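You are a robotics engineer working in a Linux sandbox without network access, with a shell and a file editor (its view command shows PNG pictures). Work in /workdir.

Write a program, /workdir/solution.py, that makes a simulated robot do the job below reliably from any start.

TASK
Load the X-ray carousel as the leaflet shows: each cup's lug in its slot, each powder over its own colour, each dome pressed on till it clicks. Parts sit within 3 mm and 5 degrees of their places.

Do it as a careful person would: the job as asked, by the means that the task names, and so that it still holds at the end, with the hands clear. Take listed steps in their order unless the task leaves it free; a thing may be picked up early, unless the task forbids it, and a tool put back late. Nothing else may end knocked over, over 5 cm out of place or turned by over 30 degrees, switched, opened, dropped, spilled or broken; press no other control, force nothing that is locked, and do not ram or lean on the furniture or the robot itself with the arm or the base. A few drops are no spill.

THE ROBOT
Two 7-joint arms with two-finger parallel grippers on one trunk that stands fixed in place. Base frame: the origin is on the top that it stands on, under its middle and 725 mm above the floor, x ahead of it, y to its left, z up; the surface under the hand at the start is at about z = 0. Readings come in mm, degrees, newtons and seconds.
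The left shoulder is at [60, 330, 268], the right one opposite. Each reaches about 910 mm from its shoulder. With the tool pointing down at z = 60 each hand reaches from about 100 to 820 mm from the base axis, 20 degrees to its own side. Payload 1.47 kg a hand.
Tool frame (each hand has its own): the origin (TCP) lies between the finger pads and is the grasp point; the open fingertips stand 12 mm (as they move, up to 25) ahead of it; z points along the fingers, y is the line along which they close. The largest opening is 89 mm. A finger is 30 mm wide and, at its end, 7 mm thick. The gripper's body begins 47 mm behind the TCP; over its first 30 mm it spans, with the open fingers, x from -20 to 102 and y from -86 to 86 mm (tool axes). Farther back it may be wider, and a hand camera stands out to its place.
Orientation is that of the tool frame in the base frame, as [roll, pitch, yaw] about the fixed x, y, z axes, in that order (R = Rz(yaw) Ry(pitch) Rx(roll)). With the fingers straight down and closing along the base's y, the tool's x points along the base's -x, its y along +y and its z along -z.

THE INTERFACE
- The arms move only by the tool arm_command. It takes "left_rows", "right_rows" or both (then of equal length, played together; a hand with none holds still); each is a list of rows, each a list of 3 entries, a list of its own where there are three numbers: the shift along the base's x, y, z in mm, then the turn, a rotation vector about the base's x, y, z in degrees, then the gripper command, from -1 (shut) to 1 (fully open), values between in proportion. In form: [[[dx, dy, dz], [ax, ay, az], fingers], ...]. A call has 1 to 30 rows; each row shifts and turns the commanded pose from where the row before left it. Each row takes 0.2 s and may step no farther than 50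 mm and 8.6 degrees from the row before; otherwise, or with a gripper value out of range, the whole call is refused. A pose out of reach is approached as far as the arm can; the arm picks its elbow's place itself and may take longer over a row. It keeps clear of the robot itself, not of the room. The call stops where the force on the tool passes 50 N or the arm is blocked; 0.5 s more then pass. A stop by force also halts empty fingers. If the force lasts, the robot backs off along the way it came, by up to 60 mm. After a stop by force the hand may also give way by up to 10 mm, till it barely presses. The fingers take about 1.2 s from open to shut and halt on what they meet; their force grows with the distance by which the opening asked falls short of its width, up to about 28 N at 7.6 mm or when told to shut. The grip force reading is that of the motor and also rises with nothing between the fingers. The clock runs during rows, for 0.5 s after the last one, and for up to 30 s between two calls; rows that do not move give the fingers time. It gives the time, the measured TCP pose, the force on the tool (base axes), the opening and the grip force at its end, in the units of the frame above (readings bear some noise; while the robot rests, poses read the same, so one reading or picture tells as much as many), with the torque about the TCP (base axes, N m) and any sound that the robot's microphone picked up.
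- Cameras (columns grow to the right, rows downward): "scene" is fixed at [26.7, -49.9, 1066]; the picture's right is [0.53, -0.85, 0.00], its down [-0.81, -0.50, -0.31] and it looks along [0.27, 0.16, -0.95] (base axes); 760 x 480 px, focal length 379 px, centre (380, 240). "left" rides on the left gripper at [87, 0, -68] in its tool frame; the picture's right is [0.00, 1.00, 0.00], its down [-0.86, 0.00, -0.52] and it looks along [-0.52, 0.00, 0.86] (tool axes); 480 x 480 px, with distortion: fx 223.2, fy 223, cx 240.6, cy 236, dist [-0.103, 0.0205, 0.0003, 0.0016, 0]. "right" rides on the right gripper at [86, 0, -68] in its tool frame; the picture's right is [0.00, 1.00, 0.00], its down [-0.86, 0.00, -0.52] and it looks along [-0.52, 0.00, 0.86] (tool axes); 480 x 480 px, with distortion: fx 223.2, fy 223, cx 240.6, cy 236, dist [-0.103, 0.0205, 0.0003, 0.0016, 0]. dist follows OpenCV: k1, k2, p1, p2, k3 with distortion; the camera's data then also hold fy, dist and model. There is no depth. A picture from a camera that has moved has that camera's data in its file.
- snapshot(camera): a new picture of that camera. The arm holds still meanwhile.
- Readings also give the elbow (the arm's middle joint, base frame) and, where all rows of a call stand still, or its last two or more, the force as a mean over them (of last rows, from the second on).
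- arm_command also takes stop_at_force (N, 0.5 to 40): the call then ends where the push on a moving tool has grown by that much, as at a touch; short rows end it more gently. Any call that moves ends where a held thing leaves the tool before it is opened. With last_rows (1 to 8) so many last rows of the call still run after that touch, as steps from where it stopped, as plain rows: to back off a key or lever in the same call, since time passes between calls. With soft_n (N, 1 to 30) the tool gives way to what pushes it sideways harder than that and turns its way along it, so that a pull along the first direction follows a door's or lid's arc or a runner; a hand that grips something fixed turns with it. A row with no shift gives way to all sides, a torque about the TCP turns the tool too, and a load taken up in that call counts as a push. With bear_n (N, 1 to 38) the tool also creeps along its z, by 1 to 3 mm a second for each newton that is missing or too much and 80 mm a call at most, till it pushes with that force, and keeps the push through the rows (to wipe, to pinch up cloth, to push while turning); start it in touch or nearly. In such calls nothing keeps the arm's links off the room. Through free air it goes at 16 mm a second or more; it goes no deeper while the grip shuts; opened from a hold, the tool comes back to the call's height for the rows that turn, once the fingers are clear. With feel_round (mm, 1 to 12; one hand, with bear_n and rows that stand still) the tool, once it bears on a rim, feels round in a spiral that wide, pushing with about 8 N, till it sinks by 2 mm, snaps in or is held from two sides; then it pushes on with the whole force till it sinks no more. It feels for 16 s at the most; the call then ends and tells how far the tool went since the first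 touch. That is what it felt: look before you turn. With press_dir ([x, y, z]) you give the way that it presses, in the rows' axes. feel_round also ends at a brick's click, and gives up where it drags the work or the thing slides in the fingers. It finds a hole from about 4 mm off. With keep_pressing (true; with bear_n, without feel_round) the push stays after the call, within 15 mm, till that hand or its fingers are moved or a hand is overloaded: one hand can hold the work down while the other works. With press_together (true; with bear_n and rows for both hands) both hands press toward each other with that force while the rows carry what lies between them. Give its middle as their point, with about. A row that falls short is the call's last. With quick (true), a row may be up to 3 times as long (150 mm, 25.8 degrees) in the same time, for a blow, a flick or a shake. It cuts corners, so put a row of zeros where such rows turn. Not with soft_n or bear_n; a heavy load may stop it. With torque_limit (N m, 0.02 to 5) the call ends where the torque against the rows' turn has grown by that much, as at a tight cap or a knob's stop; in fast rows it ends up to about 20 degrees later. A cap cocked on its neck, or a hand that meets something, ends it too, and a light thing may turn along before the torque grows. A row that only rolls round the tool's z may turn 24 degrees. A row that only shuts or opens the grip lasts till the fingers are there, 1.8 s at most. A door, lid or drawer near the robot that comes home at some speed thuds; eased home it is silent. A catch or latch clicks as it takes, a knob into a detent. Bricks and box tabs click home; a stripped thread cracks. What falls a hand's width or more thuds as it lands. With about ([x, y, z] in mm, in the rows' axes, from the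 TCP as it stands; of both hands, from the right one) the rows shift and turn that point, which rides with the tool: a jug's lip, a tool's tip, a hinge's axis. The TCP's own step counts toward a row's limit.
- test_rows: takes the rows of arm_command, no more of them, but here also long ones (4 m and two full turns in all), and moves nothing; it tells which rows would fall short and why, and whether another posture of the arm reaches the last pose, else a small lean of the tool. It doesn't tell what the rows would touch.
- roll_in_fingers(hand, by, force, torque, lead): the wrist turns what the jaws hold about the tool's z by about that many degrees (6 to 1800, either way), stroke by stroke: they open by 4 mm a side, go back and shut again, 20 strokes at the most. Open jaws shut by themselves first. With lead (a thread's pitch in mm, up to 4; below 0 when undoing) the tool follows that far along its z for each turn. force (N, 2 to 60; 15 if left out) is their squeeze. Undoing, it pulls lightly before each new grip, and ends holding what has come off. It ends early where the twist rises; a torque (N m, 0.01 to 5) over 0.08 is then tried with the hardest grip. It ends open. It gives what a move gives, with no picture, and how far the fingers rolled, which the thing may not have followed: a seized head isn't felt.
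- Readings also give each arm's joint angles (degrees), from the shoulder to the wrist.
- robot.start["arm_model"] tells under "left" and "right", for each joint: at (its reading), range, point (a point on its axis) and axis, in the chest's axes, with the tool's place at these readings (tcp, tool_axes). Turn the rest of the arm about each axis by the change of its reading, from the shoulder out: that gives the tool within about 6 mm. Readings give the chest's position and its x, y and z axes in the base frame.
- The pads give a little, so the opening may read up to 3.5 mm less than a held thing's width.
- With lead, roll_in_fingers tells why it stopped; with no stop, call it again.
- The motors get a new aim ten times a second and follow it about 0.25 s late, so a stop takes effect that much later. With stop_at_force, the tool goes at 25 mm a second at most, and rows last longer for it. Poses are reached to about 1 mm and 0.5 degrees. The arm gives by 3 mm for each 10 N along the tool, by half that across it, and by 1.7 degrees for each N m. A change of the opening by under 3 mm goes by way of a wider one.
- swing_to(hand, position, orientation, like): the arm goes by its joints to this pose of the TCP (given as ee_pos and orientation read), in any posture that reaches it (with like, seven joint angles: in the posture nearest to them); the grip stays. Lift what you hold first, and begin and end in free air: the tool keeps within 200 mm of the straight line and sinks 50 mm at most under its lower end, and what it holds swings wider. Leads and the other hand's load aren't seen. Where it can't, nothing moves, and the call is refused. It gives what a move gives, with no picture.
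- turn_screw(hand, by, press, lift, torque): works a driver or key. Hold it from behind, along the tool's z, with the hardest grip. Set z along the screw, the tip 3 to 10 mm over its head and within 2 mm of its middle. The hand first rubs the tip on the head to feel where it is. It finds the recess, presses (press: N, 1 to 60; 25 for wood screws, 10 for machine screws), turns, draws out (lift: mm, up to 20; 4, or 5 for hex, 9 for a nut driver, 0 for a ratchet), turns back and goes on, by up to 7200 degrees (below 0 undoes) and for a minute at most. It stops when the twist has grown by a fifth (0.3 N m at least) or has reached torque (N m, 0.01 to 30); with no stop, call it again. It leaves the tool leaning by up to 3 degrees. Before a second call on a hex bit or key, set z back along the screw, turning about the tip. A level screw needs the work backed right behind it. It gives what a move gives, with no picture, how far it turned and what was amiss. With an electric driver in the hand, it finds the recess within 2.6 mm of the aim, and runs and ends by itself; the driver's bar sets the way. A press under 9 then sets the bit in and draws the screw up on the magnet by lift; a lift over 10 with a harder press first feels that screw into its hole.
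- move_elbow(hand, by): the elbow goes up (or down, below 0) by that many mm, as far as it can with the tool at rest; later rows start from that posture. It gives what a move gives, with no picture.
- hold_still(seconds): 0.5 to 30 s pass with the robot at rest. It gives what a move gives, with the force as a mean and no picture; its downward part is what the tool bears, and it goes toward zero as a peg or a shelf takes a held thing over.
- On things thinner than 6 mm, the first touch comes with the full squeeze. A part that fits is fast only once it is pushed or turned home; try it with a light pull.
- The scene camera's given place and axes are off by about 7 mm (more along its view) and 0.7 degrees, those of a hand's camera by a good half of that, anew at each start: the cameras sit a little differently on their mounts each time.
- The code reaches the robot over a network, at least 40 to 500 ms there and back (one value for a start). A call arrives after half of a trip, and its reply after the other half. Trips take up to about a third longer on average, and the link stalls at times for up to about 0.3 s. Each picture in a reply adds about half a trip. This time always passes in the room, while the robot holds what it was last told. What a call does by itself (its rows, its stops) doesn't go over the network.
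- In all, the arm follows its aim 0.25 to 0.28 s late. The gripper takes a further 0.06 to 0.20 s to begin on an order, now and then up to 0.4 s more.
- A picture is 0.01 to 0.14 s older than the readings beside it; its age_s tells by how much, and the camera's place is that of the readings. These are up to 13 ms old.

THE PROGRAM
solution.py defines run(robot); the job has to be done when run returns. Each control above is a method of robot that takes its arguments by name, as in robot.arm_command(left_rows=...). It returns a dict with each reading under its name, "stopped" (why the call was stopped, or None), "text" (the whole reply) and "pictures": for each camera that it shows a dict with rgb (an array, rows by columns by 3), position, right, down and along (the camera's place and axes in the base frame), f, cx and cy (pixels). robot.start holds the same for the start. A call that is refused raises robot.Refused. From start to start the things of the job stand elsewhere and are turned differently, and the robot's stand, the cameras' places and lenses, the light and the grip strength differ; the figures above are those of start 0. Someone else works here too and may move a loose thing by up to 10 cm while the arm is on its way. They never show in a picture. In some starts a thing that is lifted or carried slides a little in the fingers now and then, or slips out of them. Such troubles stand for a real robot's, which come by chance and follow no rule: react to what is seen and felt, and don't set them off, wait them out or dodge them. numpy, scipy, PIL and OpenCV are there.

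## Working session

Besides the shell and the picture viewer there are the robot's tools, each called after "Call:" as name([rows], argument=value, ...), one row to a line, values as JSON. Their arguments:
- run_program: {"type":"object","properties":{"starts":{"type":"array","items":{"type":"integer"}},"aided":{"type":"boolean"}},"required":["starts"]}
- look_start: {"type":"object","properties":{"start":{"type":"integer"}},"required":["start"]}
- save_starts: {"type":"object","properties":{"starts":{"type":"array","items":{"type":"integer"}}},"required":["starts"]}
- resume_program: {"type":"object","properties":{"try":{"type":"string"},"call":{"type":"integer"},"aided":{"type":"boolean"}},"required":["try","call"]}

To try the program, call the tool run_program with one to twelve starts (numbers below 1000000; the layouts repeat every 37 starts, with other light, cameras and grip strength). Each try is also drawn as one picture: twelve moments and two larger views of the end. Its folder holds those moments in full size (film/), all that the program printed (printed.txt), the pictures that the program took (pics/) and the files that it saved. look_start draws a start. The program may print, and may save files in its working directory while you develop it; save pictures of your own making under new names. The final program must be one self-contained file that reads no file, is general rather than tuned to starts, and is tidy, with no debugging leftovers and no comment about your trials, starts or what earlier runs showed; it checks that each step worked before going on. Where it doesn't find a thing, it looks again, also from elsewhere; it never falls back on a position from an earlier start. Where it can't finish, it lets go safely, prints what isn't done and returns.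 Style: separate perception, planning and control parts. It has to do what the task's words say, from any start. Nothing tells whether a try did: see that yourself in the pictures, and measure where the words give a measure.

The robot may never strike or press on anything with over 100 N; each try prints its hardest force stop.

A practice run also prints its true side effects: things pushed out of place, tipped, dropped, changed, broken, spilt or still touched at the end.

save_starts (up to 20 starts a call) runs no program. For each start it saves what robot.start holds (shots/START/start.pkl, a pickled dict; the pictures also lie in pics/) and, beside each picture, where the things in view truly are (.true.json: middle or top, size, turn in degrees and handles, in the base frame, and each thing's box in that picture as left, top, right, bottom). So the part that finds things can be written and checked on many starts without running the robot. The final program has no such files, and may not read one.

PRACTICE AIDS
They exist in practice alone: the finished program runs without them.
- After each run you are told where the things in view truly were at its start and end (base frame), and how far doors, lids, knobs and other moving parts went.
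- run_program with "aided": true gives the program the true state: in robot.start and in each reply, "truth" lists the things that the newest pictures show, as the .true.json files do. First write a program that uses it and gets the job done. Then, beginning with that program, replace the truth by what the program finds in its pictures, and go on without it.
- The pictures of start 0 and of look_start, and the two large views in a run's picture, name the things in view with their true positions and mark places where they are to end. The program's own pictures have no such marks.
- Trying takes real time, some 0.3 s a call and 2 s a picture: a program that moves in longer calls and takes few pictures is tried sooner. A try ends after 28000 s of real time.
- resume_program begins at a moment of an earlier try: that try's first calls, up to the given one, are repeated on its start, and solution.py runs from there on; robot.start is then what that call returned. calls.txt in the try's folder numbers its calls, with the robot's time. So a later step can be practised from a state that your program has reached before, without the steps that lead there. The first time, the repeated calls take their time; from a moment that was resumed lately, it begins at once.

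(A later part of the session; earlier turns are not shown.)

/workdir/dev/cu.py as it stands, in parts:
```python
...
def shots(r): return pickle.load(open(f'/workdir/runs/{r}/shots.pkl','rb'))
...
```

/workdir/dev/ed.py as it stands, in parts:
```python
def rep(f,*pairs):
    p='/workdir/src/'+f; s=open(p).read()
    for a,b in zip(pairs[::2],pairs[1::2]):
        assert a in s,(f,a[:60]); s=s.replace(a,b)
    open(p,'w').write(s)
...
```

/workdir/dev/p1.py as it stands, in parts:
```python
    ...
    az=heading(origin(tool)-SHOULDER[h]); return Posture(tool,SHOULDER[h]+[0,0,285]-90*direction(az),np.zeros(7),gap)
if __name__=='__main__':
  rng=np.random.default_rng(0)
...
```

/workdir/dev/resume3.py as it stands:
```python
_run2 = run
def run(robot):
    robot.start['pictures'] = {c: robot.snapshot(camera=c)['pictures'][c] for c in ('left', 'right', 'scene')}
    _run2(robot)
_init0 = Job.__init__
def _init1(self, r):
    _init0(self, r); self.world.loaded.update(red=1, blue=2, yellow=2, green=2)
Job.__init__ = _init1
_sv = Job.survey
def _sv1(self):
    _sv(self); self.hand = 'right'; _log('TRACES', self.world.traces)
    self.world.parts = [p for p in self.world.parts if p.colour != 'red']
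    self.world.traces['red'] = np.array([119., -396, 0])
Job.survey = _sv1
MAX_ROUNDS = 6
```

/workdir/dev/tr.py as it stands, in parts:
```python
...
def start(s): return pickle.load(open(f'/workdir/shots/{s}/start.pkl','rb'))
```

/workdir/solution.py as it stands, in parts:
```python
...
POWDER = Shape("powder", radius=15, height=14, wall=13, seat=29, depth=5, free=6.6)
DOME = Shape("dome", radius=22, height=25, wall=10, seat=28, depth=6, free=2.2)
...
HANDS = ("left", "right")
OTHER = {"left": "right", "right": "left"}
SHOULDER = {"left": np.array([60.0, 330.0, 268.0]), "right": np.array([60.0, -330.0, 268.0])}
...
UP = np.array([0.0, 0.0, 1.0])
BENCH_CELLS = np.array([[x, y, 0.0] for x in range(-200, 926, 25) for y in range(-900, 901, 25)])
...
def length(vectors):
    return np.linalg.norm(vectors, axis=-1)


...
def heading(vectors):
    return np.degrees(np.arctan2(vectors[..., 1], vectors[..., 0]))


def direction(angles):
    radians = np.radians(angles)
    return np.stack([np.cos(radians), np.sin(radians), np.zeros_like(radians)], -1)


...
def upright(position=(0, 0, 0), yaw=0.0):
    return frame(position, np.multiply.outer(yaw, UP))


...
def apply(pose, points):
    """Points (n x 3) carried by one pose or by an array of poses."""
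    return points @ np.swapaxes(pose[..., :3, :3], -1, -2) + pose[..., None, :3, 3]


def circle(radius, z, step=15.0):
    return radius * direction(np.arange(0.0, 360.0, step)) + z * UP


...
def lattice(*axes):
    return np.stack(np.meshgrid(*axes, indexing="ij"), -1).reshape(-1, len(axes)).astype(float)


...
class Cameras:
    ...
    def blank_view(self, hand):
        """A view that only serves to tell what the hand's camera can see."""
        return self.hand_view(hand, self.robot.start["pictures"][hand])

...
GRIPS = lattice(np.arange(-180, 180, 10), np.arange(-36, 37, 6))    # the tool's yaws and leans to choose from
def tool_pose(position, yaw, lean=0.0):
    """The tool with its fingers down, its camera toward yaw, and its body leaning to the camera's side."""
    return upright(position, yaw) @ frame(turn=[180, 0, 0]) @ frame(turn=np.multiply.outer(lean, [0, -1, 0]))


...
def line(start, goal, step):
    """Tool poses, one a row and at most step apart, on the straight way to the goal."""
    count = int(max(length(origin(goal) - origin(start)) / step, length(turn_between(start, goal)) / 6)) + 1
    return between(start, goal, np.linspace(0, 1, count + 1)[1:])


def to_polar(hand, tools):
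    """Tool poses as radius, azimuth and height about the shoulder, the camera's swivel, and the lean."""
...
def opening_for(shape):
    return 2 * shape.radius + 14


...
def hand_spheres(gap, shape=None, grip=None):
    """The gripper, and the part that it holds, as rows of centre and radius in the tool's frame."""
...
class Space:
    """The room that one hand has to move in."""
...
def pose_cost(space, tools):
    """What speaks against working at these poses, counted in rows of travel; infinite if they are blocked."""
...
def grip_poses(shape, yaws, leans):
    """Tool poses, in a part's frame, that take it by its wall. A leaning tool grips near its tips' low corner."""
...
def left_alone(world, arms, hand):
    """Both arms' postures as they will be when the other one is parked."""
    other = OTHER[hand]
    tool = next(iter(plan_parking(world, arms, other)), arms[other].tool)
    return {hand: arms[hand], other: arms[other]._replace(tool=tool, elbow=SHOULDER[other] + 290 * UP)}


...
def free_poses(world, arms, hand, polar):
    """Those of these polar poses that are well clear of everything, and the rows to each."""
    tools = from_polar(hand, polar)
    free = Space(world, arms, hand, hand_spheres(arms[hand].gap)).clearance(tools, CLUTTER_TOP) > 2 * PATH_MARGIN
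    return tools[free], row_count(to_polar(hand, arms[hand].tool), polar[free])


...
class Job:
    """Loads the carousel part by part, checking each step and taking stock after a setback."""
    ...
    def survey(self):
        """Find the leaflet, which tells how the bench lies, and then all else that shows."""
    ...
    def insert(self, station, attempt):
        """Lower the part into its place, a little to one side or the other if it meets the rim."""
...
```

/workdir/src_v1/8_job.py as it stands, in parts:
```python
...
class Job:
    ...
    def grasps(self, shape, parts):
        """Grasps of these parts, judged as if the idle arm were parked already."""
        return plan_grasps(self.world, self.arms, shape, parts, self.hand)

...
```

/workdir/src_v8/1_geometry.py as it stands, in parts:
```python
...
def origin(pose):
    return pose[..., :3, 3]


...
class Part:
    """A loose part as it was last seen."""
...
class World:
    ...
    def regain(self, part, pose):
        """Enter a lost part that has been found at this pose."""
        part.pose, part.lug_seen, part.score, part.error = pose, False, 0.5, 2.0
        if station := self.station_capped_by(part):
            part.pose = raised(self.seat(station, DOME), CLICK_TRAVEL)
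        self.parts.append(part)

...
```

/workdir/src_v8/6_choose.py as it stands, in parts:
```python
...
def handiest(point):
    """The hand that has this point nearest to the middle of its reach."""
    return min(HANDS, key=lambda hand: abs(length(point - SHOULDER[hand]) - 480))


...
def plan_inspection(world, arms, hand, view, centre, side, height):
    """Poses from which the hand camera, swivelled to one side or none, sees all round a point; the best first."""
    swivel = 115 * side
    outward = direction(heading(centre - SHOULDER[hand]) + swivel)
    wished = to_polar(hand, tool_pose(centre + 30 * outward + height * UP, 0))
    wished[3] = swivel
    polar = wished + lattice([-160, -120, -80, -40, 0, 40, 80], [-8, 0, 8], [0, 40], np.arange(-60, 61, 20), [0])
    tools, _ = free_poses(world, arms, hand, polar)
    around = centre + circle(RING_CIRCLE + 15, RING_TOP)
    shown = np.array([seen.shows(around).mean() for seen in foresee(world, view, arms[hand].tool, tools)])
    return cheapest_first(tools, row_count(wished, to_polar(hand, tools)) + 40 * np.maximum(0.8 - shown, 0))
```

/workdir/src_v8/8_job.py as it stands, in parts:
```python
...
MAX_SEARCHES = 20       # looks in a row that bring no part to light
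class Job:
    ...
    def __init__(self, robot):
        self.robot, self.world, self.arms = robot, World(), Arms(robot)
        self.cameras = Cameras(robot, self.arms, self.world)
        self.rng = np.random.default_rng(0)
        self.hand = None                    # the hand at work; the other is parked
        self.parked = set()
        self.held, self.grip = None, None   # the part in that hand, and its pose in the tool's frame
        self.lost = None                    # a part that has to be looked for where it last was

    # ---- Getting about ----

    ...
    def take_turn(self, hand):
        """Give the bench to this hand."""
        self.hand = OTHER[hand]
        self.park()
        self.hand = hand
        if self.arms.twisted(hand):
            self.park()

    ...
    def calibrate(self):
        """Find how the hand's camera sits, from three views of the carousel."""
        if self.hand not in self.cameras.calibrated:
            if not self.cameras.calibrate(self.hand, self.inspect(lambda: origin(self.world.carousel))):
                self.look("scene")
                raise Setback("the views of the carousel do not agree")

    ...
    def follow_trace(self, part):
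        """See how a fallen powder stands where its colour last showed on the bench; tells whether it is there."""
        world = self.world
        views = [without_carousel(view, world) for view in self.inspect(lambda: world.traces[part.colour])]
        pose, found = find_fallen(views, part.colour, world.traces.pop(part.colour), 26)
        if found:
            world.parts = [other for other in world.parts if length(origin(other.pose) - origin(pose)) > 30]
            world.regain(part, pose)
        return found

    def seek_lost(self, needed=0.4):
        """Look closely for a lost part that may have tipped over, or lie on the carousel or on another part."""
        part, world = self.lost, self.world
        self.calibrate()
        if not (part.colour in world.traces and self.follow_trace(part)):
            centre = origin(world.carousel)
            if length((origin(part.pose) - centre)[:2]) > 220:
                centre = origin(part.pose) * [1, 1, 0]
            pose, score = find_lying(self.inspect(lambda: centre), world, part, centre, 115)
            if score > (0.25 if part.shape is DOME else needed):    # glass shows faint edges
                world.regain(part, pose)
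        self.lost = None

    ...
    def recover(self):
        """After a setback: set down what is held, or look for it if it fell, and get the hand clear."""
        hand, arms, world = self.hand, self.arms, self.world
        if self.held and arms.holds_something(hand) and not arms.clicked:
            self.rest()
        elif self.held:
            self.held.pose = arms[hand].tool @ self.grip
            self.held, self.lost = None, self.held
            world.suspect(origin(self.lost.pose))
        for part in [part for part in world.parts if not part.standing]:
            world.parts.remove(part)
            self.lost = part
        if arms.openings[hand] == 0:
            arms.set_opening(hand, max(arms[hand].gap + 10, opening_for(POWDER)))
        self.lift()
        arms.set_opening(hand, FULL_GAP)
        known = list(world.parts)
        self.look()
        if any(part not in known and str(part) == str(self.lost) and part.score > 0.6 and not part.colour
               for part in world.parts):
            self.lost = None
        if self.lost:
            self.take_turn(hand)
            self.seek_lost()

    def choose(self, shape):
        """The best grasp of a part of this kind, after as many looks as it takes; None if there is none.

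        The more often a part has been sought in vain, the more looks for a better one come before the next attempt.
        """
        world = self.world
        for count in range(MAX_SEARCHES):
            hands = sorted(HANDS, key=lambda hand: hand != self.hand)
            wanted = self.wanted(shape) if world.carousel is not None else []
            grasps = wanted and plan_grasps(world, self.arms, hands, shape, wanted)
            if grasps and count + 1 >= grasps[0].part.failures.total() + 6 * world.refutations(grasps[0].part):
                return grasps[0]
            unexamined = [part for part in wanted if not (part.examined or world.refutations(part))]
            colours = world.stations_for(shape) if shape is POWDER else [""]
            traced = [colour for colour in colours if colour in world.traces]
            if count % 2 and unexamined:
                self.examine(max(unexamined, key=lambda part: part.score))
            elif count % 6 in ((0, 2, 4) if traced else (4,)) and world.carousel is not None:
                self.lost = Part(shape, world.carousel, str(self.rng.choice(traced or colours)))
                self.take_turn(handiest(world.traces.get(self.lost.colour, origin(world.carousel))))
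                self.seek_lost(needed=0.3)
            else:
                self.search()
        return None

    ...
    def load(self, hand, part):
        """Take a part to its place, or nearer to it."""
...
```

Call:
resume_program(try="054_start484", call=183, aided=true)

```text
start 484: the program ran to its end; ended at 382 s after 29 calls; force stops 0; side effects: none; picture: runs/056_start484/film.png
truly, at the start (base frame, mm): sample carousel middle [269.0, -117.0, 19.0], turned -91.0 degrees; sample cup middle [124.0, 19.0, 11.0], turned -93.0 degrees; blue powder sample middle [388.0, -346.0, 7.0], turned 64.0 degrees; sample cup middle [94.0, 111.0, 11.0], turned 107.0 degrees; sample cup middle [225.0, 61.0, 11.0], turned 118.0 degrees; green powder sample middle [299.0, -401.0, 7.0], turned 122.0 degrees; sample cup middle [375.0, 176.0, 11.0], turned 37.0 degrees; yellow powder sample middle [268.0, -546.0, 7.0], turned 17.0 degrees; sample dome middle [455.0, 346.0, 12.0], turned 107.0 degrees; sample dome middle [353.0, 322.0, 12.0], turned 170.0 degrees; sample dome middle [187.0, -293.0, 12.0], turned -101.0 degrees; sample dome middle [467.0, -183.0, 12.0], turned 180.0 degrees; leaflet middle [628.0, -31.0, 133.0], turned -87.0 degrees
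truly, at the end (base frame, mm): sample carousel middle [198.0, -98.0, 19.0], turned -93.0 degrees; sample cup middle [237.0, -140.0, 23.0], turned -48.0 degrees; blue powder sample middle [237.0, -63.0, 36.0], turned 77.0 degrees; sample cup middle [156.0, -136.0, 23.0], turned -138.0 degrees; red powder sample middle [118.0, -400.0, 7.0], turned -21.0 degrees; sample cup middle [160.0, -56.0, 23.0], turned 132.0 degrees; green powder sample middle [158.0, -133.0, 36.0], turned 134.0 degrees; sample cup middle [240.0, -60.0, 23.0], turned 43.0 degrees; yellow powder sample middle [163.0, -59.0, 36.0], turned 30.0 degrees; sample dome middle [455.0, 346.0, 12.0], turned 107.0 degrees; sample dome middle [353.0, 322.0, 12.0], turned 170.0 degrees; sample dome middle [467.0, -183.0, 12.0], turned 180.0 degrees
Setback: the right hand has no free way.
Setback: the right hand has no free way.
Setback: the right hand has no free way.
Setback: the right hand has no free way.
Setback: the right hand has no free way.
Setback: the right hand has no free way.
Stopping: not every powder could be put in its place.
Not done: the powder at red, the dome at red, the dome at blue, the dome at yellow, the dome at green.
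```

```bash
cd /workdir && cut -c1-200 runs/056_start484/log.txt | head -50; grep -n "def hide_stand" -A22 src/2_view.py
```

```text
  survey -> [541.1 -32.1   0. ] yaw -88.7 tilt 0.0d[458,347]e18s9 d[356,324]e18s9 c[159,53]e30s3 d[191,-298]e18s6 d[475,-180]e30s9
TRACES {'red': array([ 133.1, -393.3,    0. ])}
   #2 t342.6 arm_c l n3  [227.4 529.  299.8] [179.8   0.   20.1] F [ 0.9 -0.1 -0.2] gap 88.9 J [-38 -44  -8 142  -6  83 -23]   
seek_lost right
calibrate right
   #4 t347.0 arm_c r n16  [244.7 -87.1 131.7] [-180.    -0.1  -62. ] F [0.5 0.  0.3] gap 88.4 J [ 23 -28  31 157  19  49 100]   
   #5 t348.2 move_ r n0  [244.5 -87.3 131.4] [-180.    -0.1  -62. ] F [ 0.3  0.1 -0.3] gap 88.4 J [ 34 -26  19 158  11  48 106]   
   #6 snap 0 right
   #8 t354.3 arm_c r n19  [220.3 -68.2  89.7] [180.   -0.1  58.7] F [ 0.  -0.1  0.3] gap 88.4 J [ 57 -17   2 160   1  37  -1]   
   #9 snap 1 right
   #11 t358.0 arm_c r n9  [203.  -75.9  98.5] [179.8  -0.2 103.9] F [ 0.  -0.4  1.4] gap 88.4 J [ 64 -23  -4 163  -3  39 -41]   
   #12 t360.3 arm_c r n8  [187.8 -82.9 104.2] [179.8   0.  141.9] F [0.6 0.3 0.8] gap 88.4 J [ 73 -27 -11 165  -8  42 -73]   
   #13 t362.6 arm_c r n8  [173.9 -90.6 110.6] [180.    0.2 179.9] F [ 0.1  0.2 -0.4] gap 88.4 J [  80  -32  -17  166  -13   46 -106]   
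   #14 snap 2 right
  calibrate -> [ 81.    0.5 -60.1] [198.1 -98.4   0. ] yaw -48.0 tilt 0.0
SETBACK in travel the right hand has no free way
recover right
   #15 snap 3 right
seek_lost right
calibrate right
  calibrate -> [ 81.    0.5 -60.1] [198.2 -98.3   0. ] yaw -47.9 tilt 0.0
SETBACK in travel the right hand has no free way
recover right
   #16 snap 4 right
seek_lost right
calibrate right
  calibrate -> [ 81.    0.5 -60.1] [198.2 -98.3   0. ] yaw -47.9 tilt 0.0
SETBACK in travel the right hand has no free way
recover right
   #17 snap 5 right
seek_lost right
calibrate right
  calibrate -> [ 81.    0.5 -60.1] [198.2 -98.3   0. ] yaw -47.9 tilt 0.0
SETBACK in travel the right hand has no free way
recover right
   #18 snap 6 right
seek_lost right
calibrate right
  calibrate -> [ 81.    0.5 -60.1] [198.2 -98.3   0. ] yaw -47.9 tilt 0.0
SETBACK in travel the right hand has no free way
recover right
   #19 snap 7 right
seek_lost right
calibrate right
  calibrate -> [ 81.    0.5 -60.1] [198.2 -98.3   0. ] yaw -47.9 tilt 0.0
SETBACK in travel the right hand has no free way
   #21 t373.0 arm_c r n10  [ 299.2 -236.3  181.5] [179.9  -0.1 138.6] F [ 0.2 -0.2  0. ] gap 88.4 J [ 51 -47 -27 159 -21  66 -98]   
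   #22 t374.2 move_ r n0  [ 299.4 -235.9  181.6] [180.    0.  138.7] F [-1.5 -0.6 -0.1] gap 88.4 J [  33  -43  -11  160   -8   63 -110]   
   #23 t376.9 arm_c r n10  [ 290.  -424.8  251.3] [-179.9    0.    97.6] F [ 0.2 -0.2  0.2] gap 88.4 J [   8  -51  -22  150  -18   80 -101]   
   #24 t378.2 move_ r n0  [ 290.1 -424.6  250.9] [-179.8    0.    97.7] F [-0.2 -0.6 -0.6] gap 88.4 J [ -13  -47   -7  151   -6   76 -114]   
91:    def hide_standing(self, points):
92-        """Mask a convex body before whose foot a part may stand."""
93-        self.blot(points, self.bench)
94-        if points[:, 2].max() > CLUTTER_TOP:
95-            self.hide(np.maximum(points, [-np.inf, -np.inf, CLUTTER_TOP]))
96-
97-    def hide_rod(self, start, end, radius):
98-        ball = radius * unit(lattice(*[[-1, -0.4, 0.4, 1]] * 3))
99-        knots = np.linspace(start, end, 5)
100-        for one, other in zip(knots, knots[1:]):
101-            self.hide(np.vstack([one + ball, other + ball]))
102-
103-    def colour_map(self, colour):
104-        """How surely (0 to 1) each pixel has this colour."""
105-        hue, saturation, value = cv2.split(cv2.cvtColor(self.rgb, cv2.COLOR_RGB2HSV))
106-        vivid = np.clip((saturation * value / (value + 15) - 0.15) / 0.12, 0, 1)
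107-        return (vivid * np.clip((26 - np.abs(wrap(hue - HUES[colour]))) / 8, 0, 1)).astype(np.float32)
108-
109-    def edge_field(self, faint, unshade=0.0):
110-        """The slope of lightness, less a share of soft shading, scaled to length 1 where it is well over faint."""
111-        sharp, soft = (cv2.GaussianBlur(np.log(self.grey + 25), (0, 0), blur) for blur in (0.7, 3))
112-        smooth = sharp - unshade * soft
113-        slope = np.dstack([cv2.Sobel(smooth, cv2.CV_32F, dx, 1 - dx) / 8 for dx in (1, 0)])
--
139:def hide_stand(view):
140-    """Mask the mast and the arms' columns."""
141-    view.hide_standing(cylinder(MAST_FOOT_RADIUS + 4, 0, MAST_FOOT_TOP))
142-    view.hide(lattice(*(MAST_PLATE + [[-4], [4]]).T))
143-    view.hide_rod(*MAST, 22)
144-    for shoulder in SHOULDER.values():
145-        foot = shoulder * [1, 1, 0]
146-        view.hide_standing(foot + cylinder(FLANGE_RADIUS + 3, 0, FLANGE_TOP))
147-        view.hide_standing(foot + cylinder(50, 0, 80))
148-        view.hide(foot + lattice([-105, 0], [-30, 30], [0, 60]))
149-        view.hide_rod(foot + 80 * UP, shoulder, 52)
150-
151-
152-def hide_arm(view, hand, elbow, tool):
153-    wrist, palm, camera = apply(tool, np.array([[0, 0, -WRIST_BACK], [0, 0, -45], [92, 0, -78]]))
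154-    view.hide_rod(SHOULDER[hand], elbow, 85)
155-    view.hide_rod(elbow, wrist, 80)
156-    view.hide_rod(wrist, palm, 68)
157-    view.hide_rod(palm, camera, 26)
158-
159-
160-def hide_leaflet(view, leaflet):
161-    across, up = lattice(np.linspace(-1, 1, 9) * (LEAFLET_HALF_WIDTH + 10),
```

```bash
cd /workdir/dev && cat > x.py <<'EOF'
from ed import *
rep('8_job.py',
"""        self.lost = None                    # a part that has to be looked for where it last was
""",
"""        self.lost = None                    # a part that has to be looked for where it last was
        self.searches = 0                   # looks since a part was last chosen, failed ones too
""",
'''    def seek_lost(self, needed=0.4):
        """Look closely for a lost part that may have tipped over, or lie on the carousel or on another part."""
        part, world = self.lost, self.world
        self.calibrate()
''',
'''    def seek_lost(self, part, needed=0.4):
        """Look closely, once, for a part that may have tipped over, or lie on the carousel or on another part."""
        self.calibrate()
        world, self.lost = self.world, None
''',
"""                world.regain(part, pose)
        self.lost = None
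""",
"""                world.regain(part, pose)
""",
"""            self.seek_lost()
""",
"""            self.seek_lost(self.lost)
""",
"""        for count in range(MAX_SEARCHES):
""",
"""        for count in range(self.searches, MAX_SEARCHES):
""",
"""                return grasps[0]
            unexamined""",
"""                self.searches = 0
                return grasps[0]
            self.searches += 1
            unexamined""",
"""                self.lost = Part(shape, world.carousel, str(self.rng.choice(traced or colours)))
                self.take_turn(handiest(world.traces.get(self.lost.colour, origin(world.carousel))))
                self.seek_lost(needed=0.3)
""",
"""                missing = Part(shape, world.carousel, str(self.rng.choice(traced or colours)))
                self.take_turn(handiest(world.traces.get(missing.colour, origin(world.carousel))))
                self.seek_lost(missing, needed=0.3)
""")
rep('6_choose.py',
"""    wished[3] = swivel
""",
"""    wished[0], wished[3] = np.clip(wished[0], 240, 720), swivel
""")
EOF
python3 x.py; cd ..; dev/mk.sh final; cat dev/xlib.py | head -40; sed -n 1,40p dev/k20.py; ls shots | wc -l
```

```text
2215 solution.py
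long lines: []
import numpy as np, pickle, time, os
from scipy.spatial.transform import Rotation as Rot
SH={'left':np.array([60.,330.]),'right':np.array([60.,-330.])}
def wrap(a): return (a+180)%360-180
def Rtool(psi,tilt=0):
    c,s=np.cos(np.radians(psi)),np.sin(np.radians(psi))
    return np.array([[c,s,0],[s,-c,0],[0,0,-1.]])@Rot.from_euler('y',tilt,degrees=True).as_matrix()
class X:
    def __init__(s,robot):
        s.r=robot; s.last=robot.start; s.g={'left':1,'right':1}; s.shots=[]; s.truth=robot.start.get('truth')
    def pose(s,h): return np.array(s.last[h+'_ee_pos']),Rot.from_euler('xyz',s.last[h+'_orientation'],degrees=True).as_matrix()
    def az(s,h,p): d=np.array(p[:2])-SH[h]; return np.degrees(np.arctan2(d[1],d[0]))
    def show(s,h,tag=''):
        if not getattr(s,"verbose",0): return
        l=s.last; print(tag,h,'t',l['t'],l[h+'_ee_pos'],l[h+'_orientation'],'F',l[h+'_force'],'gap',l[h+'_finger_gap'],l[h+'_grasp_force'],'J',l[h+'_joint angles'],'stop',l['stopped'],{k:v for k,v in l.items() if 'sound' in k or 'hear' in k})
    def cmd(s,h,rows,**k):
        for i in range(0,len(rows),30):
            s.last=s.r.arm_command(**{h+'_rows':rows[i:i+30]},**k)
            if s.last['stopped']: print("STOP",s.last["stopped"][:70]); break
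        return s.last
    def rows(s,h,p,psi,tilt=0,step=35):
        p0,R0=s.pose(h); p=np.array(p,float)
        psi0=np.degrees(np.arctan2(R0[0,1],-R0[1,1])); t0=np.degrees(np.arcsin(R0[2,0]))
        a0,a1=s.az(h,p0),s.az(h,p)
        dpsi=(a1+wrap(psi-a1))-(a0+wrap(psi0-a0))
        n=int(max(np.linalg.norm(p-p0)/step,np.hypot(dpsi,tilt-t0)/7.5))+1
        out=[];Rp=R0
        for i in range(1,n+1):
            R=Rtool(psi0+dpsi*i/n,t0+(tilt-t0)*i/n)
            out.append([((p-p0)/n).tolist(),Rot.from_matrix(R@Rp.T).as_rotvec(degrees=True).tolist(),s.g[h]]);Rp=R
        return out
    def go(s,h,p,psi,tilt=0,step=35,**k):
        s.cmd(h,s.rows(h,p,psi,tilt,step)+[[[0,0,0],[0,0,0],s.g[h]]],**k); s.show(h,f'go {np.round(p,1)} {psi:.0f} {tilt}')
    def grip(s,h,mm):
        s.g[h]=float(np.clip(mm/89*2-1,-1,1)); s.cmd(h,[[[0,0,0],[0,0,0],s.g[h]]]*2); s.show(h,f'grip {mm}')
    def snap(s,c,tag=''):
        r=s.r.snapshot(camera=c); s.shots.append(dict(tag=tag,cam=c,pic=r['pictures'][c],read={k:v for k,v in r.items() if k!='pictures'},last={k:v for k,v in s.last.items() if k!='pictures'}))
        pickle.dump(s.shots,open('shots.pkl','wb')); s.truth=r.get('truth'); return r
    def view(s,h,c,psi,z,tilt=0,back=0,tag=''):
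        u=np.array([np.cos(np.radians(psi)),np.sin(np.radians(psi))])
from k19 import *
ims=[]
for d in A:
    if d['shape']!='powder' or d['tag']!='pick': continue
    v=mkview(d['s'],d['s']['mount']); part=Part(POWDER,d['true'],d['kind']); way=unit(v.tool[:3,0]*[1,1,0])
    P=measure_held(v,part,d['true'],way,(-12,12)); e=(origin(P)-origin(d['true']))@way
    if abs(e)>1.4:
        print(d['run'],d['i'],d['kind'],round(e,1)); half=44;k=3
        c=v.project(apply(d['true'],np.array([[0,0,10.]])))[0].round().astype(int)
        im=cv2.resize(np.clip(v.rgb,0,255)[c[1]-half:c[1]+half,c[0]-half:c[0]+half],None,fx=k,fy=k,interpolation=cv2.INTER_CUBIC).clip(0,255).astype(np.uint8)
        for p in v.project(apply(P,part_outline(POWDER,eye_in(P,v)).points)): cv2.circle(im,tuple(((p-c+half+.5)*k-.5).round().astype(int).tolist()),0,(255,0,255),2)
        ims.append(im)
cv2.imwrite('/workdir/m.png',np.hstack(ims[:4])[...,::-1])
40
```

```bash
cd /workdir && ls shots | head -50 | tr '\n' ' '; ls shots/3 shots/3/pics; python3 -c "
import json,glob
d=json.load(open(glob.glob('shots/3/pics/*scene.true.json')[0])); print(type(d)); print(str(d)[:700])"; nproc
```

```text
0 1 10 11 12 13 14 15 16 17 18 19 2 20 21 22 23 24 25 26 27 28 29 3 30 31 32 33 34 35 36 37 38 39 4 5 6 7 8 9 shots/3:
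pics
start.pkl

shots/3/pics:
000_left.json
000_left.png
000_left.true.json
000_right.json
000_right.png
000_right.true.json
000_scene.json
000_scene.png
000_scene.true.json
<class 'dict'>
{'time_s': 0.0, 'things': [{'name': 'sample carousel', 'centre': [269.0, -117.0, 19.0], 'size': [176.0, 176.0, 38.0], 'yaw': -91.0, 'tilt': 0, 'foot_top_z': [0.0, 38.0], 'box': [353, 264, 450, 359]}, {'name': 'sample cup', 'centre': [124.0, 19.0, 11.0], 'size': [52.0, 44.0, 22.0], 'yaw': -93.0, 'tilt': 0, 'foot_top_z': [0.0, 22.0], 'box': [285, 341, 314, 367]}, {'name': 'blue powder sample', 'centre': [388.0, -346.0, 7.0], 'size': [30.0, 30.0, 14.0], 'yaw': 64.0, 'tilt': 0, 'foot_top_z': [0.0, 14.0], 'box': [532, 289, 550, 306]}, {'name': 'sample cup', 'centre': [94.0, 111.0, 11.0], 'size': [52.0, 44.0, 22.0], 'yaw': 107.0, 'tilt': 0, 'foot_top_z': [0.0, 22.0], 'box': [231, 338, 261, 365]}, 
2
```

```bash
cd /workdir/dev && cat > cov.py <<'EOF'
import sys, json, glob, pickle, time
sys.path.insert(0,'/workdir')
from solution import *
class R: pass
def setup(n):
    r=R(); r.start=pickle.load(open(f'/workdir/shots/{n}/start.pkl','rb')); j=Job(r); j.survey()
    T={}
    for f in glob.glob(f'/workdir/shots/{n}/pics/*.true.json'):
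        for t in json.load(open(f))['things']: T[t['name'],tuple(t['centre'])]=t
    w=j.world; w.parts=[]
    w.places+=[np.array([*t['centre'][:2],0.]) for t in T.values() if 'sample' in t['name'] and 'carou' not in t['name']]
    c=[t for t in T.values() if 'carou' in t['name']][0]; w.carousel=upright([*c['centre'][:2],0],c['yaw']+45)
    return j
if __name__=='__main__':
  ims=[]
  for n in map(int,sys.argv[1:]):
    j=setup(n); w=j.world; t0=time.time()
    A={h:left_alone(w,j.arms,h) for h in HANDS}; V={h:j.cameras.blank_view(h) for h in HANDS}
    im=np.full((400,640,3),255,np.uint8); px=lambda p:(int(320-p[1]*.35),int(330-p[0]*.35))
    for p in BENCH_CELLS:
        if min(length(np.array(w.places)-p))>110 or min(length((p-s)[:2]) for s in SHOULDER.values())<82 or length(p)<64: continue
        if (p-origin(w.leaflet))@w.leaflet[:3,1]>-20 and abs((p-origin(w.leaflet))@w.leaflet[:3,0])<230: continue
        if length(p-origin(w.carousel))<110: continue
        h=handiest(p); ok=0
        for side,height in ((1,130),(0,90),(-1,110)):
            swivel=115*side; outward=direction(heading(p-SHOULDER[h])+swivel)
            wished=to_polar(h,tool_pose(p+30*outward+height*UP,0)); wished[0],wished[3]=np.clip(wished[0],240,720),swivel
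            ok+=len(free_poses(w,A[h],h,wished+lattice([-160,-120,-80,-40,0,40,80],[-8,0,8],[0,40],np.arange(-60,61,20),[0]))[0])>0
        g=[]
        for shape in (DOME,POWDER):
            holds=upright(p)@grip_poses(shape,*GRIPS.T)
            g.append(any(np.isfinite(pose_cost(Space(w,A[k],k,hand_spheres(opening_for(shape))),holds)).any() for k in (h,OTHER[h])))
        cv2.circle(im,px(p),4,(0,160,0) if all(g) else (0,160,255) if any(g) else (0,0,255),-1)
        if ok<3: cv2.circle(im,px(p),2,(0,0,0),-1)
    for s in SHOULDER.values(): cv2.circle(im,px(s),22,(0,0,0))
    cv2.circle(im,px([0,0]),16,(0,0,0)); a,b=apply(w.leaflet,np.array([[-210,0,0],[210,0,0.]])); cv2.line(im,px(a),px(b),(255,0,0),2)
    cv2.putText(im,str(n),(5,20),0,.7,(0,0,0)); ims.append(im); print(n,time.time()-t0)
  cv2.imwrite('/workdir/m.png',np.vstack([np.hstack(ims[i:i+2]) for i in range(0,len(ims),2)]))
EOF
timeout 560 python3 cov.py 3 22 26 4
```

```text
3 78.42836165428162
22 80.12272691726685
26 87.08494567871094
4 65.16060853004456
```

View /workdir/m.png

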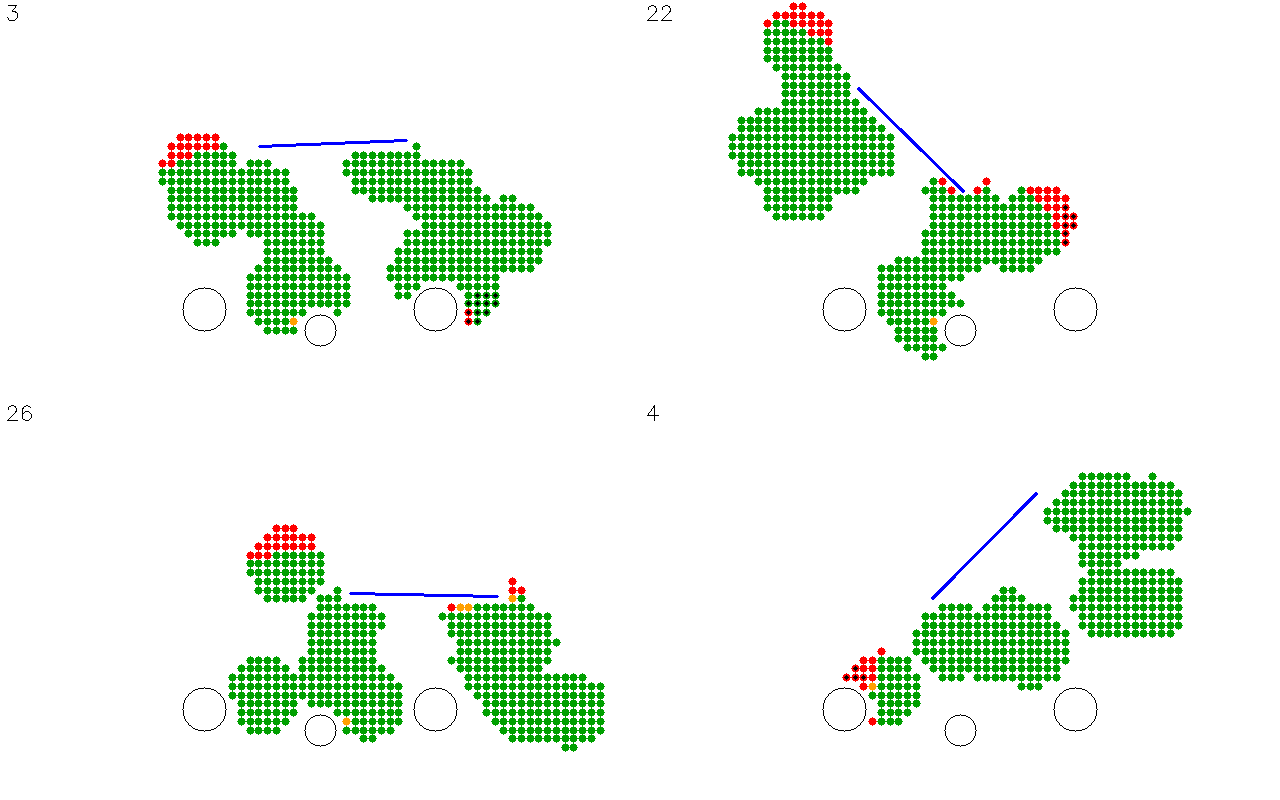

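```bash
cd /workdir/dev && cat > x.py <<'EOF'
from ed import *
rep('6_choose.py',
"""    polar = wished + lattice([-160, -120, -80, -40, 0, 40, 80], [-8, 0, 8], [0, 40], np.arange(-60, 61, 20), [0])
    tools, _ = free_poses(world, arms, hand, polar)
""",
"""    for aside in (8, 25, 45):
        tools, _ = free_poses(world, arms, hand, wished + lattice(
            np.arange(-160, 81, 40), [-aside, 0, aside], [0, 40], np.arange(-60, 61, 20), [0]))
        if len(tools):
            break
""")
EOF
python3 x.py; cd ..; sed -i '/^MAX_ROUNDS/d' dev/resume3.py; dev/mk.sh dev/resume3.py
```

```text
2314 solution.py
long lines: []
```

Call:
resume_program(try="054_start484", call=183, aided=true)

```text
start 484: the program ran to its end; ended at 638 s after 190 calls; force stops 0; side effects: none; picture: runs/057_start484/film.png
truly, at the start (base frame, mm): sample carousel middle [269.0, -117.0, 19.0], turned -91.0 degrees; sample cup middle [124.0, 19.0, 11.0], turned -93.0 degrees; blue powder sample middle [388.0, -346.0, 7.0], turned 64.0 degrees; sample cup middle [94.0, 111.0, 11.0], turned 107.0 degrees; sample cup middle [225.0, 61.0, 11.0], turned 118.0 degrees; green powder sample middle [299.0, -401.0, 7.0], turned 122.0 degrees; sample cup middle [375.0, 176.0, 11.0], turned 37.0 degrees; yellow powder sample middle [268.0, -546.0, 7.0], turned 17.0 degrees; sample dome middle [455.0, 346.0, 12.0], turned 107.0 degrees; sample dome middle [353.0, 322.0, 12.0], turned 170.0 degrees; sample dome middle [187.0, -293.0, 12.0], turned -101.0 degrees; sample dome middle [467.0, -183.0, 12.0], turned 180.0 degrees; leaflet middle [628.0, -31.0, 133.0], turned -87.0 degrees
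truly, at the end (base frame, mm): sample carousel middle [198.0, -98.0, 19.0], turned -93.0 degrees; sample cup middle [236.0, -140.0, 23.0], turned -48.0 degrees; blue powder sample middle [237.0, -62.0, 36.0], turned 77.0 degrees; sample cup middle [156.0, -136.0, 23.0], turned -138.0 degrees; red powder sample middle [234.0, -137.0, 36.0], turned 12.0 degrees; sample cup middle [160.0, -56.0, 23.0], turned 132.0 degrees; green powder sample middle [158.0, -133.0, 36.0], turned 134.0 degrees; sample cup middle [241.0, -60.0, 23.0], turned 43.0 degrees; yellow powder sample middle [162.0, -59.0, 36.0], turned 30.0 degrees; sample dome middle [234.0, -137.0, 40.0], turned 68.0 degrees; sample dome middle [163.0, -59.0, 40.0], turned 163.0 degrees; sample dome middle [158.0, -134.0, 40.0], turned -99.0 degrees; sample dome middle [238.0, -62.0, 40.0], turned -177.0 degrees
Setback: the views of the carousel do not agree.
The carousel is loaded.
```

```bash
cd /workdir && grep -vE "^   #[0-9]+ t" runs/057_start484/log.txt | cut -c1-220 | head -90
```

```text
  survey -> [541.1 -32.1   0. ] yaw -88.7 tilt 0.0d[458,347]e18s9 d[356,324]e18s9 yp[157,-37]e37s2 yp[157,-76]e41s1 c[164,52]e30s3 d[191,-299]e18s6 d[474,-180]e30s8
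TRACES {'red': array([ 132. , -393.7,    0. ])}
seek_lost right
calibrate right
   #6 snap 0 right
   #9 snap 1 right
   #14 snap 2 right
   #15 snap 3 scene
SETBACK in calibrate the views of the carousel do not agree
recover right
   #16 snap 4 right
search 
   #24 snap 5 right
   #25 snap 6 scene
  search -> d[458,347]e18s9 d[356,324]e18s9 yp[157,-37]e37s2 yp[157,-76]e41s1 c[164,52]e30s3 d[184,-285]e16s9 d[474,-180]e30s9 rp[114,-394]e18s6
reach_for =========== right red powder [ 113.8 -393.7    0. ] yaw 0.0 tilt 0.0 real 49 | d[458,347]e18s9 d[356,324]e18s9 yp[157,-37]e37s2 yp[157,-76]e41s1 c[164,52]e30s3 d[184,-285]e16s9 d[474,-180]e30s9 rp[114,-394]e18s
calibrate right
   #31 snap 7 right
   #37 snap 8 right
   #44 snap 9 right
  calibrate -> [ 81.1   0.1 -59.9] [198.2 -98.4   0. ] yaw -47.7 tilt 0.0
   #50 snap 10 right
  reach_for -> RELAY cost 182 [ 116.8 -399.1    0. ] yaw 0.0 tilt 0.0 tool [ 98.4 -50.5  31.    0.5  36. ] | TRUE red powder sample err [-1.2  0.9  0. ] yaw -21.0 tilt 0
   #56 snap 11 right
  pick -> [7.71, 0.0, 31.7] pitch -35.9 spin -55.7
rest right
   #60 snap 12 right
  check_grip -> True [7.71, 0.0, 31.7] pitch -35.9 spin -55.7| TRUE red powder sample err [-4.1  1.6  0. ] yaw 10.0 tilt 0
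  touch_down -> off [0.9 0.  1.9]
reach_for =========== right red powder [300.8  50.   -0. ] yaw 30.0 tilt 0.0 real 107 | d[458,347]e18s9 d[356,324]e18s9 yp[157,-37]e37s2 yp[157,-76]e41s1 c[164,52]e30s3 d[187,-293]e4s9 d[467,-185]e22s9 rp[301,50]e5s8
calibrate right
  calibrate -> [ 81.1   0.1 -59.9] [198.2 -98.4   0. ] yaw -47.7 tilt 0.0
   #68 snap 13 right
  reach_for -> red cost 9 [304.7  48.6   0. ] yaw 0.0 tilt 0.0 tool [450.7  57.1  31.3 -47.1  -0. ] | TRUE red powder sample err [-0.3  0.6  0. ] yaw 10.0 tilt 0
   #74 snap 14 right
  pick -> [0.19, -0.0, 31.4] pitch -0.0 spin 10.0
   #78 snap 15 right
  check_grip -> True [0.19, 0.0, 31.4] pitch -0.0 spin 10.0| TRUE red powder sample err [-0.1 -0.  -0.2] yaw 12.0 tilt 0
insert red (0,) carousel [198.  -98.3   0. ] yaw -47.7 tilt 0.0
  touch_down -> off [ 0.6 -0.3  0.1]
  insert -> True
leave right
   #82 snap 16 right
reach_for =========== right dome [ 466.6 -185.5    0. ] yaw 0.0 tilt 0.0 real 129 | d[458,347]e18s9 d[356,324]e18s9 yp[157,-37]e37s2 yp[157,-76]e41s1 c[164,52]e30s3 d[188,-292]e3s9 d[467,-185]e22s9
calibrate right
  calibrate -> [ 81.1   0.1 -59.9] [198.2 -98.3   0. ] yaw -47.7 tilt 0.0
   #85 snap 17 right
  reach_for -> blue cost 11 [ 467.  -183.5    0. ] yaw 0.0 tilt 0.0 tool [432.6  19.8  25.7  20.2  -0. ] | TRUE sample dome err [ 0.  -0.5  0. ] yaw 180.0 tilt 0
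   #91 snap 18 right
  pick -> [-0.55, 0.0, 25.1] pitch -0.2 spin 40.1
   #95 snap 19 right
  check_grip -> True [-0.55, 0.0, 25.1] pitch -0.2 spin 40.1| TRUE sample dome err [-0.5 -0.1  0.4] yaw -177.0 tilt 0
insert blue (0,) carousel [198.3 -98.4   0. ] yaw -47.7 tilt 0.0
  touch_down -> off [-0.3  0.4  0.3]
  insert -> True
leave right
   #99 snap 20 right
reach_for =========== right dome [355.8 323.9   0. ] yaw 0.0 tilt 0.0 real 154 | d[458,347]e18s9 d[356,324]e18s9 yp[157,-37]e37s2 yp[157,-76]e41s1 d[188,-292]e3s9
calibrate right
  calibrate -> [ 81.1   0.1 -59.9] [198.2 -98.4   0. ] yaw -47.7 tilt 0.0
   #102 snap 21 right
  reach_for -> yellow cost 49 [353.3 322.    0. ] yaw 0.0 tilt 0.0 tool [715.3  65.8  27.1  34.2  -6. ] | TRUE sample dome err [ 0.3 -0.   0. ] yaw 170.0 tilt 0
   #108 snap 22 right
  pick -> [-3.72, -0.0, 27.56] pitch 5.9 spin 99.8
   #113 snap 23 right
  check_grip -> True [-3.72, -0.0, 27.56] pitch 5.9 spin 99.8| TRUE sample dome err [-0.4  0.1  0.1] yaw 162.0 tilt 0
insert yellow (0,) carousel [198.2 -98.2   0. ] yaw -47.7 tilt 0.0
  touch_down -> off [-0.8 -0.4  2.4]
  touch_down -> off [0.3 0.1 1. ]
  insert -> True
leave right
   #119 snap 24 right
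reach_for =========== left dome [455.3 346.3   0. ] yaw 0.0 tilt 0.0 real 188 | d[455,346]e1s9 yp[157,-37]e37s2 yp[157,-76]e41s1 d[188,-292]e3s9
calibrate left
   #133 snap 25 left
   #136 snap 26 left
   #139 snap 27 left
  calibrate -> [ 84.1   2.2 -69.2] [198.5 -98.1   0. ] yaw -48.1 tilt 0.0
   #142 snap 28 left
  reach_for -> red cost 41 [455.  345.7   0. ] yaw 0.0 tilt 0.0 tool [395.3   2.3  25.7  17.7  -0. ] | TRUE sample dome err [ 0.  -0.3  0. ] yaw 107.0 tilt 0
   #148 snap 29 left
  pick -> [1.18, -0.0, 26.5] pitch 0.1 spin 20.0
   #152 snap 30 left
  check_grip -> True [1.18, -0.0, 26.5] pitch 0.1 spin 20.0| TRUE sample dome err [ 0.  -0.3  0.4] yaw 69.0 tilt 0
insert red (0,) carousel [198.  -98.3   0. ] yaw -48.0 tilt 0.0
  touch_down -> off [-0.  -0.1  5. ]
  touch_down -> off [-0.7  0.2  0.2]
  insert -> True
leave left
   #158 snap 31 left
```

```bash
cd /workdir && python3 - <<'EOF'
import pickle, numpy as np
for r in ('056','057'):
    S=pickle.load(open(f'runs/{r}_start484/shots.pkl','rb'))
    for s in S[:6]: print(r,s['n'],s['cam'],np.round(s['carousel'][:2,3],1),round(np.degrees(np.arctan2(s['carousel'][1,0],s['carousel'][0,0])),1), s['last']['right_ee_pos'])
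EOF
grep -n "def calibrate_camera" -A32 src/3_find.py; grep -n "def find_carousel" -A40 src/3_find.py
cat >> dev/resume3.py <<'EOF'
def _sv2(self):
    _sv1(self); self.take_turn('right')
    for _ in range(3):
        with suppress(Setback): self.calibrate()
    self.world.parts = [p for p in self.world.parts if p.colour != 'red']
    self.world.traces['red'] = np.array([125., -394, 0])
Job.survey = _sv2
_la = Job.load_all
Job.load_all = lambda s, shape: shape is DOME or _la(s, shape)
EOF
dev/mk.sh dev/resume3.py
```

```text
056 6 right [203.5 -93.8] -47.8 [244.5, -87.3, 131.4]
056 9 right [203.5 -93.8] -47.8 [220.3, -68.2, 89.7]
056 14 right [203.5 -93.8] -47.8 [173.9, -90.6, 110.6]
056 15 right [198.1 -98.4] -48.0 [173.9, -90.6, 110.6]
056 16 right [198.2 -98.3] -47.9 [173.9, -90.6, 110.6]
056 17 right [198.2 -98.3] -47.9 [173.9, -90.6, 110.6]
057 6 right [203.6 -94. ] -47.8 [244.7, -87.3, 131.2]
057 9 right [203.6 -94. ] -47.8 [220.6, -68.4, 89.4]
057 14 right [203.6 -94. ] -47.8 [174.1, -91.7, 110.0]
057 15 scene [203.6 -94. ] -47.8 [174.1, -91.7, 110.0]
057 16 right [203.6 -94. ] -47.8 [174.1, -91.7, 110.0]
057 24 right [203.6 -94. ] -47.8 [321.8, -396.2, 313.3]
109:def calibrate_camera(views, carousel, world):
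110-    """The correction of a hand camera's mount under which all its views show one carousel.
111-
112-    Gives that correction and the carousel's pose, or None where the views do not agree.
113-    """
114-    def unpack(values):
115-        return frame(values[:3], values[3:6]), carousel @ upright([*values[6:8], 0], values[8])
116-
117-    def seen_as(values):
118-        correction, pose = unpack(values)
119-        return [np.linalg.inv(view.pose @ correction) @ pose for view in views]
120-
121-    for view in views:
122-        hide_load(view, carousel, world)
123-    fit = fit_outline(views, carousel_outline, seen_as, (4, 4, 4, 0.5, 0.5, 0.5, 8, 8, 4),
124-                      (9, 7, 5, 4, 3, 2, 2))
125-    return unpack(fit.values) if fit.share > 0.55 and fit.count > 40 else None
126-
127-
128-# ---- The parts --------------------------------------------------------------------------
129-
130-LUG_SCORE = 0.36
131-
132-
133-def lug_turns(view, pose):
134-    """The turns of a cup about its own axis that put its x on something dark and narrow, the likeliest first."""
135-    angles = np.arange(0, 360, 2.0)
136-    spots = apply(upright(yaw=angles), lattice(np.arange(22, 34, 1.0), [0], [LUG_TOP - 2]))
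137-    pixels = view.project(apply(pose, spots))
138-    shown = (read(view.clear, pixels) > 0.99).all(1)
139-    light = gaussian_filter1d(gaussian_filter1d(read(view.grey, pixels), 1.2, axis=1).min(1), 2, mode="wrap")
140-    beside = np.minimum(np.roll(light, 10), np.roll(light, -10))
141-    contrast = (1 - light / (beside + 1)) * shown
94:def find_carousel(view, world):
95-    """The carousel's pose in a view, or None. It is sought first where it was last seen."""
96-    def refine(guess):
97-        masked = copy(view)
98-        hide_load(masked, guess, world)
99-        pose, fit = fit_pose(masked, carousel_outline, guess, (5, 5, 5 if view.error else 0, 0, 0, 5),
100-                             (6, 4, 3, 2, 2))
101-        return upright(origin(pose) * [1, 1, 0], yaw_of(pose)) if fit.share > 0.5 and fit.count > 35 else None
102-
103-    pose = None if world.carousel is None else refine(world.carousel)
104-    if pose is None and (guess := spot_carousel(view)) is not None:
105-        pose = refine(guess)
106-    return pose
107-
108-
109-def calibrate_camera(views, carousel, world):
110-    """The correction of a hand camera's mount under which all its views show one carousel.
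111-
112-    Gives that correction and the carousel's pose, or None where the views do not agree.
113-    """
114-    def unpack(values):
115-        return frame(values[:3], values[3:6]), carousel @ upright([*values[6:8], 0], values[8])
116-
117-    def seen_as(values):
118-        correction, pose = unpack(values)
119-        return [np.linalg.inv(view.pose @ correction) @ pose for view in views]
120-
121-    for view in views:
122-        hide_load(view, carousel, world)
123-    fit = fit_outline(views, carousel_outline, seen_as, (4, 4, 4, 0.5, 0.5, 0.5, 8, 8, 4),
124-                      (9, 7, 5, 4, 3, 2, 2))
125-    return unpack(fit.values) if fit.share > 0.55 and fit.count > 40 else None
126-
127-
128-# ---- The parts --------------------------------------------------------------------------
129-
130-LUG_SCORE = 0.36
131-
132-
133-def lug_turns(view, pose):
134-    """The turns of a cup about its own axis that put its x on something dark and narrow, the likeliest first."""
2323 solution.py
long lines: []
```

Call:
resume_program(try="054_start484", call=183, aided=true)

```text
start 484: the program ran to its end; ended at 475 s after 87 calls; force stops 0; side effects: none; picture: runs/058_start484/film.png
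truly, at the start (base frame, mm): sample carousel middle [269.0, -117.0, 19.0], turned -91.0 degrees; sample cup middle [124.0, 19.0, 11.0], turned -93.0 degrees; blue powder sample middle [388.0, -346.0, 7.0], turned 64.0 degrees; sample cup middle [94.0, 111.0, 11.0], turned 107.0 degrees; sample cup middle [225.0, 61.0, 11.0], turned 118.0 degrees; green powder sample middle [299.0, -401.0, 7.0], turned 122.0 degrees; sample cup middle [375.0, 176.0, 11.0], turned 37.0 degrees; yellow powder sample middle [268.0, -546.0, 7.0], turned 17.0 degrees; sample dome middle [455.0, 346.0, 12.0], turned 107.0 degrees; sample dome middle [353.0, 322.0, 12.0], turned 170.0 degrees; sample dome middle [187.0, -293.0, 12.0], turned -101.0 degrees; sample dome middle [467.0, -183.0, 12.0], turned 180.0 degrees; leaflet middle [628.0, -31.0, 133.0], turned -87.0 degrees
truly, at the end (base frame, mm): sample carousel middle [198.0, -98.0, 19.0], turned -93.0 degrees; sample cup middle [236.0, -140.0, 23.0], turned -48.0 degrees; blue powder sample middle [237.0, -63.0, 36.0], turned 77.0 degrees; sample cup middle [156.0, -136.0, 23.0], turned -138.0 degrees; red powder sample middle [234.0, -137.0, 36.0], turned 12.0 degrees; sample cup middle [160.0, -56.0, 23.0], turned 132.0 degrees; green powder sample middle [158.0, -133.0, 36.0], turned 134.0 degrees; sample cup middle [240.0, -60.0, 23.0], turned 43.0 degrees; yellow powder sample middle [163.0, -59.0, 36.0], turned 30.0 degrees; sample dome middle [455.0, 346.0, 12.0], turned 107.0 degrees; sample dome middle [353.0, 322.0, 12.0], turned 170.0 degrees; sample dome middle [187.0, -293.0, 12.0], turned -101.0 degrees; sample dome middle [467.0, -183.0, 12.0], turned 180.0 degrees
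Stopping: not every dome could be put in its place.
Not done: the dome at red, the dome at blue, the dome at yellow, the dome at green.
```

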